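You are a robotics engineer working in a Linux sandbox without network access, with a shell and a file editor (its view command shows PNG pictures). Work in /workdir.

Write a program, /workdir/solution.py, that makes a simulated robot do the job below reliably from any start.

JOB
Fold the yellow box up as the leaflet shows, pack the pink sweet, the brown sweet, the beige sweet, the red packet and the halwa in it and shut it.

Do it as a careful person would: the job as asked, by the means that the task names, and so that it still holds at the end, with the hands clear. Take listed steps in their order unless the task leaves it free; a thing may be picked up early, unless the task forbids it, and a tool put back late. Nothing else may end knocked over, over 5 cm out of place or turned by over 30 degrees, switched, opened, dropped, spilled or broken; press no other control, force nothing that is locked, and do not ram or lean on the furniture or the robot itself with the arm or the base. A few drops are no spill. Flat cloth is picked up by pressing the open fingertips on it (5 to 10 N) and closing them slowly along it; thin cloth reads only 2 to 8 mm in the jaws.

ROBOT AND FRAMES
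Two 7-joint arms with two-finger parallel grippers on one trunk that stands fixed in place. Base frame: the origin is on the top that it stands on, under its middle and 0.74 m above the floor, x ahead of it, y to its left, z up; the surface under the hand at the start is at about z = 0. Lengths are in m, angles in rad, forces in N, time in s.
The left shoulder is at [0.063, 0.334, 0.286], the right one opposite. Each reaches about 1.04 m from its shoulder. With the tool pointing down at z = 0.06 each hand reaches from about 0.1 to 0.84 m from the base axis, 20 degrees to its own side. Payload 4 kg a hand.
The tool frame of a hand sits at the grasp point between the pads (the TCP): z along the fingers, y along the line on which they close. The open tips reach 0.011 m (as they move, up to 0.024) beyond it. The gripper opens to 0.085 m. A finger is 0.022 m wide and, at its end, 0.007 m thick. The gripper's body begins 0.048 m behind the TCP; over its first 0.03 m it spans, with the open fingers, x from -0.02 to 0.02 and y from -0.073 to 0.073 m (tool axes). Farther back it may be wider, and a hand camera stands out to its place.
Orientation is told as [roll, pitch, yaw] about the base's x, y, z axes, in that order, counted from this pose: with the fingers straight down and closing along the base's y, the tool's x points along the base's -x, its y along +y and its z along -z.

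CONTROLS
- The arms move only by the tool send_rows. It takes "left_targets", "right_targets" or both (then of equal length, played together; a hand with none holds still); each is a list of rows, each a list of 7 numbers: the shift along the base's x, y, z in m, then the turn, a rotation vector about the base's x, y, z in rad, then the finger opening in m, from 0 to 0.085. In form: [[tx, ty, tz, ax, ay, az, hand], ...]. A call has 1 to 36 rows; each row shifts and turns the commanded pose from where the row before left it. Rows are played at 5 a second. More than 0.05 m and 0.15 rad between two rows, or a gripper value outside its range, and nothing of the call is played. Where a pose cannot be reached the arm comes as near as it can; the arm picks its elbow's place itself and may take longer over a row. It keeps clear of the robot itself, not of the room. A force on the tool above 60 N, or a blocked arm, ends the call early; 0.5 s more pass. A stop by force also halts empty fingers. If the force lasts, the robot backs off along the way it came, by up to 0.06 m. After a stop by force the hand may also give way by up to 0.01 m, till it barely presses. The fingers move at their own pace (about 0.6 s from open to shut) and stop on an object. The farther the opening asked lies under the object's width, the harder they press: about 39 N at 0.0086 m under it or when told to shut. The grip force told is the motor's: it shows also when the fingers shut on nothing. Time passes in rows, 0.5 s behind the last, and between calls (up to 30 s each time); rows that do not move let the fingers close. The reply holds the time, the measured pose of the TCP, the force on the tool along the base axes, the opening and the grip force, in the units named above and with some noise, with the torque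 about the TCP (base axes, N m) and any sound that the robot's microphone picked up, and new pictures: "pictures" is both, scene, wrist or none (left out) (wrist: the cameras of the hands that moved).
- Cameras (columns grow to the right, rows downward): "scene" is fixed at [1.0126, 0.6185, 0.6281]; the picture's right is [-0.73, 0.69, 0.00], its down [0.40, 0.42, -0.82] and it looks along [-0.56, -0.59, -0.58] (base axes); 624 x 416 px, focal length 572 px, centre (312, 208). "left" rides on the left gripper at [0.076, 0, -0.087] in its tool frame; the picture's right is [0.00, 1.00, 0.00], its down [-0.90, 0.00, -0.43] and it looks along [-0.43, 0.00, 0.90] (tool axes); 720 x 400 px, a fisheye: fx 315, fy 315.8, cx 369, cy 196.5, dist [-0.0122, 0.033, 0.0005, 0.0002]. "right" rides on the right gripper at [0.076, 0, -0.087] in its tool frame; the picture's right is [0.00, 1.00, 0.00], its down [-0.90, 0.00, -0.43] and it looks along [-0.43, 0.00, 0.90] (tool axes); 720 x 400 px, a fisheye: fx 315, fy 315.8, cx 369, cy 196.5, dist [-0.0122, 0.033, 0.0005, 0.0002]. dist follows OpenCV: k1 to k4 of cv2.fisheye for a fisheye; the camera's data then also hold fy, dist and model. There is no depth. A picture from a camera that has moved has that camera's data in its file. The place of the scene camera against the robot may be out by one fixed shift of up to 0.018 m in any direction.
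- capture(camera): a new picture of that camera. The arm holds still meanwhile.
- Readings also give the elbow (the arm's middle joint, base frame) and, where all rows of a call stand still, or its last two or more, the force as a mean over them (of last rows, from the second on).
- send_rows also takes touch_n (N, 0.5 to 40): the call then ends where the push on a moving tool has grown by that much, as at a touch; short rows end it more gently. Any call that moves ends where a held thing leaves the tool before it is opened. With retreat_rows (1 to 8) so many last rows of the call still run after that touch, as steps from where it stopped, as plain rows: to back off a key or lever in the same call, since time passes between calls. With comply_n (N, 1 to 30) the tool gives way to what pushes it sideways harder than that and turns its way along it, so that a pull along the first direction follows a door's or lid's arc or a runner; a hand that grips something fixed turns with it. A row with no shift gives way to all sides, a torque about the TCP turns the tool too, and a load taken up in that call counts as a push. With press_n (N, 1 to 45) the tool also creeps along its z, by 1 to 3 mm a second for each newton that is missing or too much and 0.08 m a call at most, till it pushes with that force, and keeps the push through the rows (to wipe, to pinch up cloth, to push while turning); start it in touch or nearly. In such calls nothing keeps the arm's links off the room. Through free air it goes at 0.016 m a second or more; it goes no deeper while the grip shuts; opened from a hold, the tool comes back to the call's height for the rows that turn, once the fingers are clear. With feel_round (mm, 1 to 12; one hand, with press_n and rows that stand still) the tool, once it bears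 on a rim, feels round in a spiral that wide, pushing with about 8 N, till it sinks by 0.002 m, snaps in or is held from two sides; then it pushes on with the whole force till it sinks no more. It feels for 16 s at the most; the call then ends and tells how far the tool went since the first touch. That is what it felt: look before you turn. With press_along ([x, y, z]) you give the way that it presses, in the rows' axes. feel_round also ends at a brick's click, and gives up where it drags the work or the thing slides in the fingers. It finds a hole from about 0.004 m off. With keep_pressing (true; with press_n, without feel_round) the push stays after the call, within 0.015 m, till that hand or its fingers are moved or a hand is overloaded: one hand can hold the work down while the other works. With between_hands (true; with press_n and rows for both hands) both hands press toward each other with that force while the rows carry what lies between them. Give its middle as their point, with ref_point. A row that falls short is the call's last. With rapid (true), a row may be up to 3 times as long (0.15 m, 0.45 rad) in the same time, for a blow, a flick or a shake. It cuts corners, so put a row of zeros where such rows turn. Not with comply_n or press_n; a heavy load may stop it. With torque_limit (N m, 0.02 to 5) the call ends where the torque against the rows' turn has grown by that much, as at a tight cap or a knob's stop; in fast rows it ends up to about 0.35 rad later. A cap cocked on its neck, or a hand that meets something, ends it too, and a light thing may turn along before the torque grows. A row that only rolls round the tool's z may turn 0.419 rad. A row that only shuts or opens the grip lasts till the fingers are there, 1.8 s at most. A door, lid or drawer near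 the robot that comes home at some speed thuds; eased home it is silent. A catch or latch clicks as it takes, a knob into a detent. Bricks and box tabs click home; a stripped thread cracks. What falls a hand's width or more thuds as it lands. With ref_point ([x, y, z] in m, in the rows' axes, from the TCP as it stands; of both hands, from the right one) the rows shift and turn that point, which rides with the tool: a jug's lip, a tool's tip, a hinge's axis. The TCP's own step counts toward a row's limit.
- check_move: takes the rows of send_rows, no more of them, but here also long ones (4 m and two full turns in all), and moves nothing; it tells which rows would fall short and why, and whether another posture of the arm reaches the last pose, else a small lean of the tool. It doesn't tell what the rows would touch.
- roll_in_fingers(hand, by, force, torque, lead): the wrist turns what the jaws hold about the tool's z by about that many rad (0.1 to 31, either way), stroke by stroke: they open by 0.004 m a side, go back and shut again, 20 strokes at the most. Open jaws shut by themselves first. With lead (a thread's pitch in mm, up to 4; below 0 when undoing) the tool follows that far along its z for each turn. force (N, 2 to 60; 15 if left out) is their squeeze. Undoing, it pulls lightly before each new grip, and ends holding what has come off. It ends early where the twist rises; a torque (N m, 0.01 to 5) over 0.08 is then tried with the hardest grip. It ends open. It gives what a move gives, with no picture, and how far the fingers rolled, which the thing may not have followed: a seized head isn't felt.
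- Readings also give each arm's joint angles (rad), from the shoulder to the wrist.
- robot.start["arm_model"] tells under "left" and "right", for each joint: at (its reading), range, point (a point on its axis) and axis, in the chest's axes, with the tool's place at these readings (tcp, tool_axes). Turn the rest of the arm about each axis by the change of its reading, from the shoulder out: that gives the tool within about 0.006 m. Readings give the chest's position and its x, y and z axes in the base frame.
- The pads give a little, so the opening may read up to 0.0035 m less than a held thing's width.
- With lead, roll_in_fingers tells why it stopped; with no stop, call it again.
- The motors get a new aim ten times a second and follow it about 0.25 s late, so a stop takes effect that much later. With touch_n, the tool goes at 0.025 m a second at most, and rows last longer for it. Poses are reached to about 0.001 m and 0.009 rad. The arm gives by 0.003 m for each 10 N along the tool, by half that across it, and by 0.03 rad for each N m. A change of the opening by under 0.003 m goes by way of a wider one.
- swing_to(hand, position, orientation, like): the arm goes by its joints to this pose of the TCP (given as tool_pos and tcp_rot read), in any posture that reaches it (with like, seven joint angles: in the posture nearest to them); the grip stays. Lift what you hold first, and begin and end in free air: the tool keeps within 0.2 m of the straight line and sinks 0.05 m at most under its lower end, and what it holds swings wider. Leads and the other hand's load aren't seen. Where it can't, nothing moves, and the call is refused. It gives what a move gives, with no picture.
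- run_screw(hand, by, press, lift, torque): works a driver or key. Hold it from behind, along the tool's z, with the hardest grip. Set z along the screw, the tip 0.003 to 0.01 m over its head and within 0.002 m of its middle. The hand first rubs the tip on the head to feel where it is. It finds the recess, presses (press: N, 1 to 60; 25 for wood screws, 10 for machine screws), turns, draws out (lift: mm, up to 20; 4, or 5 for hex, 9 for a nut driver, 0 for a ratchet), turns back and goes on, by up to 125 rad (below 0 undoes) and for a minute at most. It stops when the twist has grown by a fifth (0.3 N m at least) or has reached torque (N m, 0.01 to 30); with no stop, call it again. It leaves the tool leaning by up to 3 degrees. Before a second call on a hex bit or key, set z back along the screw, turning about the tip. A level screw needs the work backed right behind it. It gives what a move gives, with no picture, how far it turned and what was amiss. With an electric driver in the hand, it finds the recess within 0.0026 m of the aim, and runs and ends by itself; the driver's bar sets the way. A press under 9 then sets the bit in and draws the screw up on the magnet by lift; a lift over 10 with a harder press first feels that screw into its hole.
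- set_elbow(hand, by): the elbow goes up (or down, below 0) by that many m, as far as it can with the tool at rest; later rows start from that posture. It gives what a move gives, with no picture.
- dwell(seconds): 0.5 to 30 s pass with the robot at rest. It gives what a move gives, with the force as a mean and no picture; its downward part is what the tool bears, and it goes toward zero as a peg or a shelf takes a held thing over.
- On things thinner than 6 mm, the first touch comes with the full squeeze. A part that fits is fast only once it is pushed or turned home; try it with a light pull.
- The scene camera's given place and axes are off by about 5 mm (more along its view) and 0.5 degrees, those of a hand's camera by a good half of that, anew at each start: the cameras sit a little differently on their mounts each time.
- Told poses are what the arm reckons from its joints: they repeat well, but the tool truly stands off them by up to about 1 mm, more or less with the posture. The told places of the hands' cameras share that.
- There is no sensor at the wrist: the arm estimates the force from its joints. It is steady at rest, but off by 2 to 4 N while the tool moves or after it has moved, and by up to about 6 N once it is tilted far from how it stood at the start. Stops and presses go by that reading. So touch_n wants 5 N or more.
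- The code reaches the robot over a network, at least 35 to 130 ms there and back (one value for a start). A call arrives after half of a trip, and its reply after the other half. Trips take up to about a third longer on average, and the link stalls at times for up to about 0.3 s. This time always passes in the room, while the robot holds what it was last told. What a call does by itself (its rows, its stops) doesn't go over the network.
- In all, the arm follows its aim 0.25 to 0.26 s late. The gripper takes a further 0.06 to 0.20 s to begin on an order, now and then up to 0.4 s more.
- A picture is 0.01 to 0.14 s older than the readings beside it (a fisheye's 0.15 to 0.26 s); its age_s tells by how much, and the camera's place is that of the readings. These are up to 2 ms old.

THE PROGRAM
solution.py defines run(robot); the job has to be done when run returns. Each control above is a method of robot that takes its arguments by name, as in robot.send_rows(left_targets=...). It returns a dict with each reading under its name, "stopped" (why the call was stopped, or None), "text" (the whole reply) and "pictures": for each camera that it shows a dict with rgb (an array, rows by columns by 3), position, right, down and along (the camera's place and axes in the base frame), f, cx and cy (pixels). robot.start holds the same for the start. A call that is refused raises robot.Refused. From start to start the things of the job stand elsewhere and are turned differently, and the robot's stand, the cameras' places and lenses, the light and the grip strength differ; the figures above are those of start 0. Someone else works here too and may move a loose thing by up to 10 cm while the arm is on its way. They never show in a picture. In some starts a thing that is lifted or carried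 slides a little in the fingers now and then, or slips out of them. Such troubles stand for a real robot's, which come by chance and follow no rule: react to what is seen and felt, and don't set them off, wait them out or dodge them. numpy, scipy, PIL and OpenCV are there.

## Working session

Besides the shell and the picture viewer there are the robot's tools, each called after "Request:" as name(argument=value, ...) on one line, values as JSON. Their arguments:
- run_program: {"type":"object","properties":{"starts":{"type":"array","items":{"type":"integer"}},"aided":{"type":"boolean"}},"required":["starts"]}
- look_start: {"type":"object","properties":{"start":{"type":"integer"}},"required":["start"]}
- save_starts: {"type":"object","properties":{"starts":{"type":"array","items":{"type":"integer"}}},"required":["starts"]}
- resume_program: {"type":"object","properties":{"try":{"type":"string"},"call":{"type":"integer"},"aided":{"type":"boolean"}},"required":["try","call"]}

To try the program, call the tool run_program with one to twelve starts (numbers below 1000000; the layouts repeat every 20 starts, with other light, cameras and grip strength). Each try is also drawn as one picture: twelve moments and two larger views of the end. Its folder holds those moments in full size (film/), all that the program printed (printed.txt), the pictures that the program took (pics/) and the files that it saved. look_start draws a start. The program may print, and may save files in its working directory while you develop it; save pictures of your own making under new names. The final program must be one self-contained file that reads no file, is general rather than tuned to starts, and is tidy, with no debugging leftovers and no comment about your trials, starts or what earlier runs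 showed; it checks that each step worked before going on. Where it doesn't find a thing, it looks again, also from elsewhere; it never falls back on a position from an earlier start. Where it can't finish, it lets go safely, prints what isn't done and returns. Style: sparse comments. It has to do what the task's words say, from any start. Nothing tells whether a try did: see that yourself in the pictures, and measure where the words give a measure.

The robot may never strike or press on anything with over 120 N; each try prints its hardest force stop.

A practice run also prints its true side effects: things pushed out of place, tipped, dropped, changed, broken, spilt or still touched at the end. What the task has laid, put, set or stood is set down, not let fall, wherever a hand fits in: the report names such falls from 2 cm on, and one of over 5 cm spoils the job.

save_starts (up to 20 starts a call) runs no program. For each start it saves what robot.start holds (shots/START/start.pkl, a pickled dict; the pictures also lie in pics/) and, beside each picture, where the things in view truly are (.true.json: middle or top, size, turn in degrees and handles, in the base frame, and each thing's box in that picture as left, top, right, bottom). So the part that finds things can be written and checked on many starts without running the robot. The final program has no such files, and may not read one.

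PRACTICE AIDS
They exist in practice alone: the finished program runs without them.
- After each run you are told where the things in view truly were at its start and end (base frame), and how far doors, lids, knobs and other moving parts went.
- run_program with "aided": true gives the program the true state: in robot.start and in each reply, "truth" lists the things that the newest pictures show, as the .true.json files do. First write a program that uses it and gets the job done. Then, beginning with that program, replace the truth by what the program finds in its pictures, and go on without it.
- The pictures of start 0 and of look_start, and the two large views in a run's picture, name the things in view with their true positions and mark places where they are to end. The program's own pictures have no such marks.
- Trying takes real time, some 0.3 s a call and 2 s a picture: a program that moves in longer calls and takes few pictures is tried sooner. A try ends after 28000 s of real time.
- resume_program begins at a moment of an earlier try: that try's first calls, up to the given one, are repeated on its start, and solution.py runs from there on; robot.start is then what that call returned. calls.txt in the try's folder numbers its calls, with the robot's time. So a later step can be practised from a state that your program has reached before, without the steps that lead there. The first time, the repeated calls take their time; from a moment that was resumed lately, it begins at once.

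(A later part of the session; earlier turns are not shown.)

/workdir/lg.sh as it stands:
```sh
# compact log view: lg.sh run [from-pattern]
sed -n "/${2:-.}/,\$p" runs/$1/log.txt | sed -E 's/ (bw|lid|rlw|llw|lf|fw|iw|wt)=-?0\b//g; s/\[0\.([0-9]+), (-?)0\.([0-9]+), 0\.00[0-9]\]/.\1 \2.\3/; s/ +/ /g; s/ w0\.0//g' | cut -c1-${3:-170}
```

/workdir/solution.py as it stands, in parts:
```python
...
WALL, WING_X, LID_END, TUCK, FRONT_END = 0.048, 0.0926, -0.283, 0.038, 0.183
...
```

View /workdir/runs/029_start11/film.png

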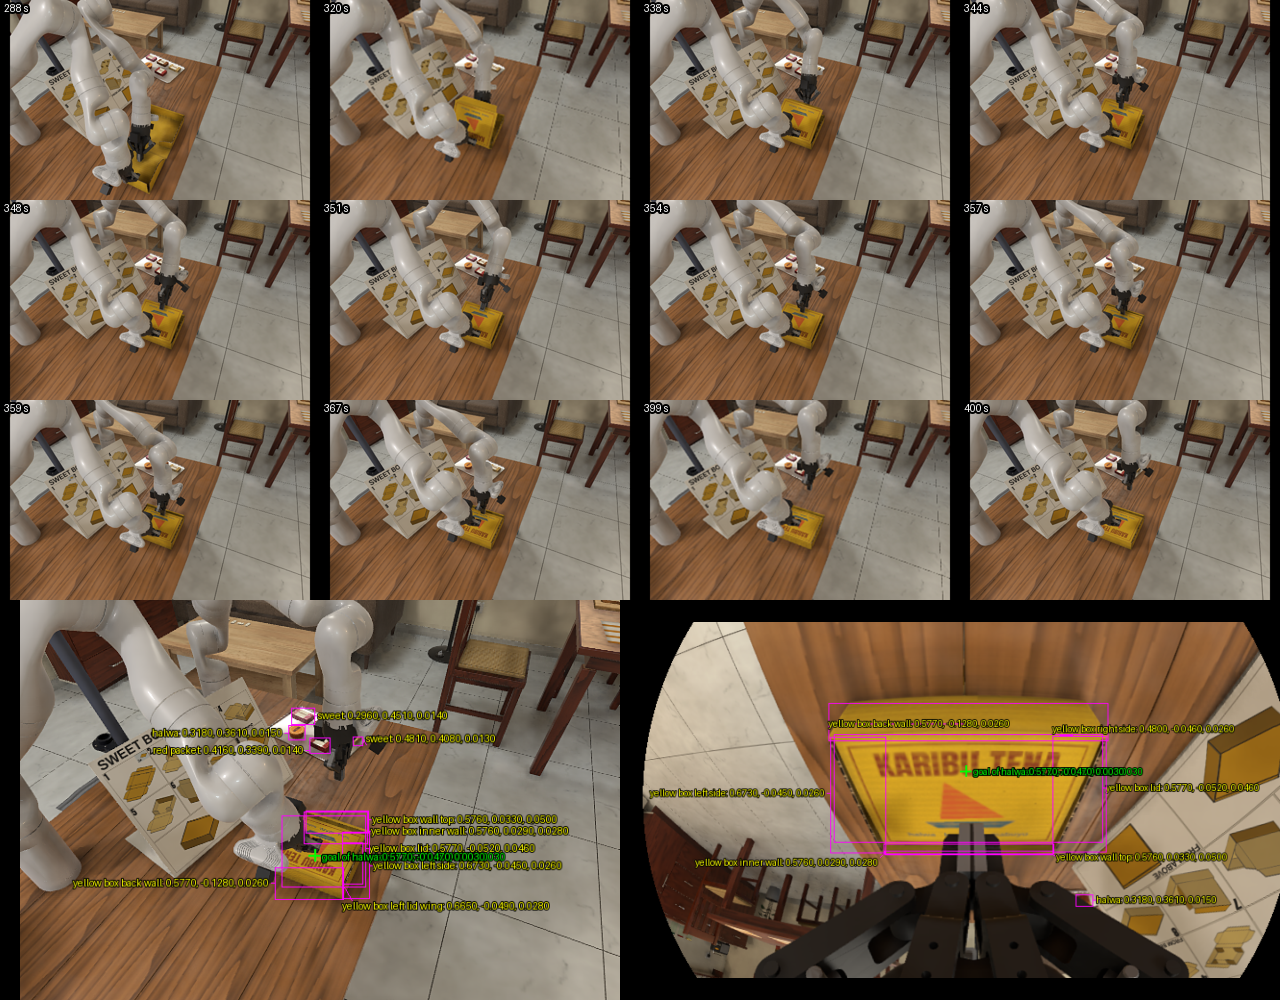

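```bash
cd /workdir
cat exp_013.py; for r in 015 019 020; do echo "--- $r"; sed -n '/^def run/,$p' runs/${r}_start11/solution.py; done; cat tools.py mock.py
```

```text
def run(robot):
    arms=Arms(robot); box=truth(robot,'start'); V={3:0,9:1,11:2}[layout(robot)]
    arms.swing('left',Pose([0.5,0.2,0.25],attitude(-90),0),[0.2,0.5,0,1.5,0,1.2,-1.2])
    arms.go('right',Pose([0.55,-0.2,0.2],attitude(-270),0)); joints(arms)
    for i in range(7):
        if np.linalg.norm(box.origin-FOLDING_PLACE.origin)<0.008 and abs(box.yaw)<rad(3): break
        slide(arms,box,FOLDING_PLACE); box=truth(robot,'slid')
    for side in (1,-1):
        axes=attitude(-180,-5 if side>0 else 0)
        hold(arms,'left',box,(-side*0.045,0.025),LEFT_HOLD,[side*8,0,-35],right=arms.rise('right',0.085)+[box.tool([side*0.15,-0.04,0.085],axes)])
        c=Crease('right',box,(side*SIDE_X,-0.005),side*X,WALL,axes)
        if prise(arms,c):
            box=c.box=truth(robot,'released')
            fold_over(arms,c,*[(146,13),(148,16),(152,18)][V],6)
        box=truth(robot,'rest')
    for side in (-1,1):
        fold_ear(arms,'right',box,side,-1); box=truth(robot,'ear rest')
    arms.move(left=arms.rise('left',0.085)+[box.tool([-0.11,0.12,0.085],attitude(-180,0,24))],right=arms.rise('right',0.085)+[box.tool([0,-0.08,0.085],RIGHT_HOLD)])
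    hold(arms,'right',box,(0,-0.03),RIGHT_HOLD,[0,0,-25])
    for side in (-1,1):
        fold_ear(arms,'left',box,side,1); box=truth(robot,'ear rest')
    axes=attitude(-90)
    arms.move(left=[box.tool([0,0.2,0.08],axes)],right=arms.rise('right',0.06)); joints(arms)
    hold(arms,'right',box,(0,0.108),RIGHT_HOLD,[0,8,-35])
    c=Crease('left',box,(0,FRONT_END-0.047),Y,0.047,axes)
    prise(arms,c,top=52); box=truth(robot,'released')
    hold(arms,'right',box,(0,-0.02),RIGHT_HOLD,[0,4,-30]); box=truth(robot,'held')
    roll_front(arms,box)
    arms.go('left',arms.aim['left'].opened(0.03),arms.aim['left'].opened(0.03).shifted(Z*0.07)); truth(robot,'opened',('scene','left'))
    log(time.time()-T0)
--- 015
def run(robot):
    arms=Arms(robot); box=truth(robot,'start'); arms.aim['left'].opening=0; arms.aim['right'].opening=0
    for side in (1,-1):
        nudge(arms,'left',box,side); box=truth(robot,'rest')
    axes=attitude(-90)
    arms.go('right',arms.aim['right'].shifted(Z*0.03),arms.aim['right'].shifted(Z*0.07)); arms.resync('right')
    arms.move(left=[box.tool([0,0.2,0.08],axes)],right=arms.rise('right',0.06)); joints(arms)
    hold(arms,'right',box,(0,0.108),RIGHT_HOLD,[0,8,-35])
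    c=Crease('left',box,(0,FRONT_END-0.047),Y,0.047,axes)
    prise(arms,c,top=52); box=truth(robot,'released')
    hold(arms,'right',box,(0,-0.02),RIGHT_HOLD,[0,4,-30]); box=truth(robot,'held')
    roll_front(arms,box)
    arms.go('left',arms.aim['left'].opened(0.03),arms.aim['left'].opened(0.03).shifted(Z*0.07)); truth(robot,'opened',('scene','left'))
    log(time.time()-T0)
--- 019
def run(robot):
    arms=Arms(robot); box=truth(robot,'start'); arms.aim['right'].opening=0
    at=lambda w,z=0.016: box.tool([0,0.078,z],attitude(-180),w)
    arms.go('left',at(0.009),at(0.009)); truth(robot,'squeeze')
    arms.go('right',arms.aim['right'].shifted(Z*0.03),arms.aim['right'].shifted(Z*0.06)); arms.resync('right')
    axes=attitude(-270,-12,-18)
    top=against(box.tool([-0.06,0.079,0.052],axes),Z)
    arms.go('right',box.tool([-0.06,-0.02,0.08],axes),top.shifted(Z*0.02),top.shifted(Z*0.004)); joints(arms)
    for f in (10,20,30,40):
        p=pressing('right',top,-f*Z)
        arms.go('right',p,p,step=0.004); truth(robot,'press %d'%f)
    arms.go('left',at(0.03,0.016)); truth(robot,'open')
    arms.go('right',top,top.shifted(Z*0.02),step=0.01); truth(robot,'lifted')
    arms.go('left',at(0.07,0.016),at(0.07,0.08)); truth(robot,'opened',('scene','left'))
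--- 020
def run(robot):
    CUR['want']=FOLDING_PLACE; arms=Arms(robot); box=truth(robot,'start'); arms.aim['right'].opening=0
    grip = lambda frame, w: frame.tool([0.03, 0.078, 0.025], attitude(-180), w)
    arms.go('right',box.tool([-0.12,0,0.1],attitude(-270,0,-18)),box.tool([-0.1,-0.15,0.1],attitude(-180)))
    arms.go('left', *arms.over('left', grip(box, 0.04), 0.07), grip(box, 0), grip(box,0))
    arms.go('left', grip(PACKING_PLACE, 0), step=0.015)
    arms.go('left', grip(PACKING_PLACE, 0.04), grip(PACKING_PLACE,0.04).above(0.08)); 
    CUR['want']=PACKING_PLACE; box=truth(robot,'carried')
    for side in (1,-1):
        axes=attitude(-180)
        hold(arms,'left',box,(-side*0.045,-0.185),attitude(-90,-8,28),[side*8,0,-35],right=arms.rise('right',0.085)+[box.tool([0.06,-0.29,0.085],axes),box.tool([side*0.15,-0.27,0.085],axes)])
        c=Crease('right',box,(side*WING_X,-0.225),side*X,TUCK,axes)
        if prise(arms,c):
            box=c.box=truth(robot,'released')
            fold_over(arms,c,175,12,6)
        box=truth(robot,'rest')
    axes=attitude(-270)
    hold(arms,'left',box,(0,-0.185),attitude(-90,-8,28),[0,-8,-35],right=arms.rise('right',0.085)+[box.tool([-0.05,-0.34,0.085],attitude(-200)),box.tool([0,-0.34,0.085],axes)])
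    c=Crease('right',box,(0,LID_END),-Y,TUCK,axes)
    if prise(arms,c):
        box=c.box=truth(robot,'released')
        fold_over(arms,c,175,12,6)
    box=truth(robot,'rest')
    hold(arms,'left',box,(0,0.0),attitude(-90,-8,10),[0,-4,-35]); box=truth(robot,'held')
    c=Crease('right',box,(0,-FRONT_Y),-Y,0.203,axes)
    if prise(arms,c,force=10,top=40):
        box=c.box=truth(robot,'released')
        fold_over(arms,c,90,3,5)
    box=truth(robot,'rest',('scene','left','right'))
import numpy as np, cv2, json, glob, pickle
def load(path):
    c=json.load(open(path.replace('.png','.json')))
    c={k:(np.array(v) if isinstance(v,list) else v) for k,v in c.items()}
    c['rgb']=cv2.imread(path)[:,:,::-1].copy()
    return c
def project(c,P):
    d=np.asarray(P,float)-c['position']
    x,y,z=d@c['right'],d@c['down'],d@c['along']
    if c.get('model')=='fisheye':
        r=np.hypot(x,y)+1e-12; t=np.arctan2(r,z); k=c['dist']
        td=t*(1+k[0]*t**2+k[1]*t**4+k[2]*t**6+k[3]*t**8)
        return np.stack([c['cx']+c['f']*td*x/r,c['cy']+c['fy']*td*y/r],-1)
    return np.stack([c['cx']+c['f']*x/z,c['cy']+c['f']*y/z],-1)
def ortho(c,o,psi,xr,yr,z,res):
    xs=np.arange(xr[0],xr[1],res); ys=np.arange(yr[0],yr[1],res)
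    Y,X=np.meshgrid(ys,xs)
    P=np.stack([o[0]+X*np.cos(psi)-Y*np.sin(psi),o[1]+X*np.sin(psi)+Y*np.cos(psi),X*0+z],-1)
    uv=project(c,P).astype(np.float32)
    return cv2.remap(c['rgb'],uv[...,0],uv[...,1],cv2.INTER_CUBIC)
def grid(im,xr,yr,res,step=0.02):
    im=im.copy()
    for x in np.arange(np.ceil(xr[0]/step)*step,xr[1],step):
        r=int(round((x-xr[0])/res)); im[r,::4]=(0,0,255); cv2.putText(im,'%d'%round(x*1000),(0,r),0,0.4,(255,255,255))
    for y in np.arange(np.ceil(yr[0]/step)*step,yr[1],step):
        r=int(round((y-yr[0])/res)); im[::4,min(r,im.shape[1]-1)]=(0,0,255); cv2.putText(im,'%d'%round(y*1000),(r,10),0,0.4,(255,255,255))
    return im
def save(n,im): cv2.imwrite(n,im[:,:,::-1])
import sys, pickle, json, numpy as np, runpy, os
from scipy.spatial.transform import Rotation as R
class Refused(Exception): pass
class Mock:
    Refused=Refused
    def __init__(s,n):
        s.start=pickle.load(open(f'/workdir/shots/{n}/start.pkl','rb'))
        s.start['truth']=sum([json.load(open(f'/workdir/shots/{n}/pics/000_{c}.true.json'))['things'] for c in ('scene',)],[])
        s.st=dict(s.start); s.t=0; s.calls=0; s.pics=0; s.track=[]
    def reply(s,stop=None):
        s.calls+=1; s.st['clock']=s.t; s.st['stopped']=stop; s.st['text']=''; s.st['pictures']={}; return dict(s.st)
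    def send_rows(s,left_targets=None,right_targets=None,**k):
        if left_targets and right_targets: assert len(left_targets)==len(right_targets)
        n=len(left_targets or right_targets); assert 1<=n<=36
        for i in range(n):
            for h,rows in (('left',left_targets),('right',right_targets)):
                if not rows: continue
                r=rows[i]; json.dumps(r)
                assert np.linalg.norm(r[:3])<=0.05 and np.linalg.norm(r[3:6])<=0.15 and 0<=r[6]<=0.085,r
                s.st[h+'_tool_pos']=list(np.add(s.st[h+'_tool_pos'],r[:3]))
                s.st[h+'_tcp_rot']=list((R.from_rotvec(r[3:6])*R.from_euler('xyz',s.st[h+'_tcp_rot'])).as_euler('xyz'))
                s.st[h+'_grip_width']=r[6]
            s.track.append((s.calls,{h:(s.st[h+'_tool_pos'],s.st[h+'_tcp_rot'],s.st[h+'_grip_width']) for h in('left','right')}))
        json.dumps(k); s.t+=0.2*n+0.6
        return s.reply('the force on the tool changed' if 'touch_n' in k else None)
    def swing_to(s,hand,position,orientation,like=None):
        s.st[hand+'_tool_pos']=position; s.st[hand+'_tcp_rot']=orientation; s.t+=4; return s.reply()
    def dwell(s,seconds): s.t+=seconds; return s.reply()
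    def set_elbow(s,hand,by): return s.reply()
    def check_move(s,**k): return {'text':''}
    def capture(s,camera):
        s.pics+=1; return {'pictures':{camera:s.start['pictures'][camera]},'truth':s.start['truth'],'text':'','stopped':None}
if __name__=='__main__':
    os.makedirs('/tmp/m',exist_ok=True); os.chdir('/tmp/m')
    m=Mock(int(sys.argv[1])); runpy.run_path('/workdir/solution.py')['run'](m); print('ok: t=%.0f calls=%d pics=%d'%(m.t,m.calls,m.pics))
    pickle.dump(m.track,open('/tmp/m/track.pkl','wb'))
    import shape; sys.path.insert(0,'/workdir')
    worst={}
    for call,st in m.track:
        l,r=st['left'],st['right']
        if np.linalg.norm(np.subtract(l[0],r[0]))<0.3:
            g=shape.gap(l,r)
            if g[0]<worst.get(call,(0.015,))[0]: worst[call]=g+(np.round(l[0],3),np.round(r[0],3))
    for c,g in worst.items(): print('call',c+1,'gap %.0f'%(g[0]*1000),*g[1:])
```

```bash
cd /workdir && sed -n '/^def nudge/,/^def run/p' runs/015_start11/solution.py; grep -h "left the tool" runs/*/log.txt | cut -c1-420 | head -5; grep -h "blocked" runs/*/log.txt | cut -c1-400 | head -2; cat shape.py; sh lg.sh 019_start11 . 230 | sed -E 's/ (lbe|rbe|lfe|rfe)=[0-9]+//g' | head -30; nproc; ls runs/029_start11 runs/029_start11/pics | head -20
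```

```text
def nudge(arms, hand, box, side):
    axes = attitude(-180, side * 4, 24)
    at = lambda x: against(box.tool([side * x, 0.05, 0.03], axes), box.axes @ (side * X))
    arms.go(hand, *arms.over(hand, at(0.118), 0.075), *between(at(0.118), at(0.094), 0.005), at(0.094))
    truth(arms.robot, 'nudged')
    arms.go(hand, at(0.11), at(0.11).above(0.075))

def run(robot):
  156.1 l tip[ 2 66 30] e14/0 F[0 2 5] w47.5 stopped in row 4 (left hand): the held thing left the tool; the commanded pose is now the measured one
  170.8 l tip[ 1 63 79] e21/0 F[2 0 1] w30.1 stopped in row 3 (left hand): the held thing left the tool; the commanded pose is now the measured one
  165.7 l tip[-3 63 92] e8/0 F[ 2 -1  2] w30.2 stopped in row 3 (left hand): the held thing left the tool; the commanded pose is now the measured one
  161.2 l tip[-2 65 77] e22/0 F[0 1 3] w29.3 stopped in row 3 (left hand): the held thing left the tool; the commanded pose is now the measured one
  186.3 l tip[-1 76 19] e3/0 F[0 0 0] w13.6 stopped in row 2 (left hand): the held thing left the tool; the commanded pose is now the measured one
stopped stopped in row 14 (right hand): the arm was blocked (upper arm on something outside); the commanded pose is now the measured one
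stopped stopped in row 2 (right hand): the arm was blocked (upper arm on something outside); the commanded pose is now the measured one
import numpy as np
from scipy.spatial.transform import Rotation as R
DOWN=np.diag([-1.,1,-1])
def boxes(w):
    h=w/2; tip=np.interp(w,[0,0.02,0.04,0.06,0.085],[0.0238,0.0234,0.0216,0.0182,0.011])
    k=np.interp(w,[0,0.085],[0.062,0.073])
    out=[]
    for s in (1,-1):
        out.append(('pad',(0,s*(h+0.0035),tip-0.019),(0.011,0.0035,0.019)))
        out.append(('fing',(0,s*(h+0.014),tip-0.05),(0.014,0.014,0.014)))
        out.append(('link',(0,s*(k-0.02),-0.062),(0.02,0.02,0.028)))
    out+= [('body',(0,0,-0.115),(0.038,0.038,0.04)),('cam',(0.08,0,-0.103),(0.02,0.02,0.022)),('brk',(0.06,0,-0.143),(0.028,0.046,0.016)),('plug',(-0.042,0,-0.095),(0.012,0.018,0.022)),('wrist',(0,0,-0.24),(0.04,0.04,0.09))]
    return out
def corners(c,h):
    return np.array([[c[0]+a*h[0],c[1]+b*h[1],c[2]+d*h[2]] for a in(-1,1) for b in(-1,1) for d in(-1,1)])
def cloud(w,n=4):
    P=[];N=[]
    g=np.linspace(-1,1,n); G=np.array([[a,b,c] for a in g for b in g for c in g if max(abs(a),abs(b),abs(c))==1])
    for name,c,h in boxes(w): P.append(c+G*h); N+=[name]*len(G)
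    return np.vstack(P),N
def axes(rot): return R.from_euler('xyz',rot).as_matrix()@DOWN
def gap(a,b):
    best=(9,'','')
    for (p,q,flip) in ((a,b,0),(b,a,1)):
        P,N=cloud(p[2]); W=P@axes(p[1]).T+p[0]; L=(W-q[0])@axes(q[1])
        for name,c,h in boxes(q[2]):
            e=np.abs(L-c)-h; d=np.linalg.norm(np.maximum(e,0),axis=1)+np.minimum(e.max(1),0); i=d.argmin()
            if d[i]<best[0]: best=(d[i],name,N[i]) if flip else (d[i],N[i],name)
    return best
# start .579 -.15 -180.0 0 fw=90 iw=110 ls=88 rs=88 wt=62
 188.0 l tip[ 0 80 16] e2/0 F[ 0 1 -1] w10.4 stopped in row 2 (left hand): the held thing left the tool; the commanded pose is now the measured one
# squeeze .579 -.149 180.0 0 fw=90 iw=119 ls=88 rs=88 wt=58
 189.7 r tip[ 1 -21 69] e1/0 F[ 0 0 -2] 
 191.7 r tip[-60 76 61] e3/1 F[-3 -5 1] 
 q [0.81, 1.096, 0.44, 0.956, -0.442, 1.161, -0.415] [0.744, 0.654, 0.539, 1.953, -1.173, 0.59, -0.925]
 193.1 r tip[-62 76 53] e3/1 F[-4 -5 5] 
# press 10 .583 -.146 -180.0 0 bw=-1 fw=90 iw=119 ls=88 rs=88 wt=60
 194.4 r tip[-66 73 52] e9/1 F[-4 -4 16] 
# press 20 .583 -.146 -180.0 0 bw=-1 fw=90 iw=119 ls=88 rs=88 wt=61
 195.7 r tip[-66 74 52] e16/2 F[-3 -3 25] 
# press 30 .583 -.146 -180.0 1 bw=-1 fw=90 iw=115 ls=88 rs=88 wt=65
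 197.2 r tip[-66 74 51] e22/2 F[-2 1 4] heard: click, click | stopped in row 3 (left hand): the held thing left the tool; the commanded pose is now the measured one
# press 40 .583 -.145 180.0 0 fw=90 iw=99 ls=89 rs=89 wt=80
 198.6 l tip[ 0 76 16] e5/0 F[0 1 1] w30.1 
# open .583 -.145 180.0 0 fw=90 iw=99 ls=89 rs=89 wt=80
 200.2 r tip[-66 69 69] e10/1 F[ -1 -6 -10] 
# lifted .583 -.145 180.0 0 fw=90 iw=99 ls=89 rs=89 wt=80
 201.6 l tip[-1 75 81] e4/0 F[ 0 0 -2] w70.1 
# opened .583 -.145 180.0 0 fw=90 iw=99 ls=89 rs=89 wt=80
2
runs/029_start11:
calls.txt
film
film.png
log.txt
pics
printed.txt
solution.py

runs/029_start11/pics:
219_scene.json
219_scene.png
220_scene.json
220_scene.png
223_scene.json
223_scene.png
224_left.json
224_left.png
225_right.json
225_right.png
```

```bash
cd /workdir && python3 - <<'E'
import cv2, numpy as np
ims=[cv2.resize(cv2.imread(f'shots/{n}/pics/000_scene.png'),(390,260),interpolation=cv2.INTER_AREA) for n in range(20)]
cv2.imwrite('v/all_scene.png',np.vstack([np.hstack(ims[i*4:i*4+4]) for i in range(5)]))
E
```

```text
(no output)
```

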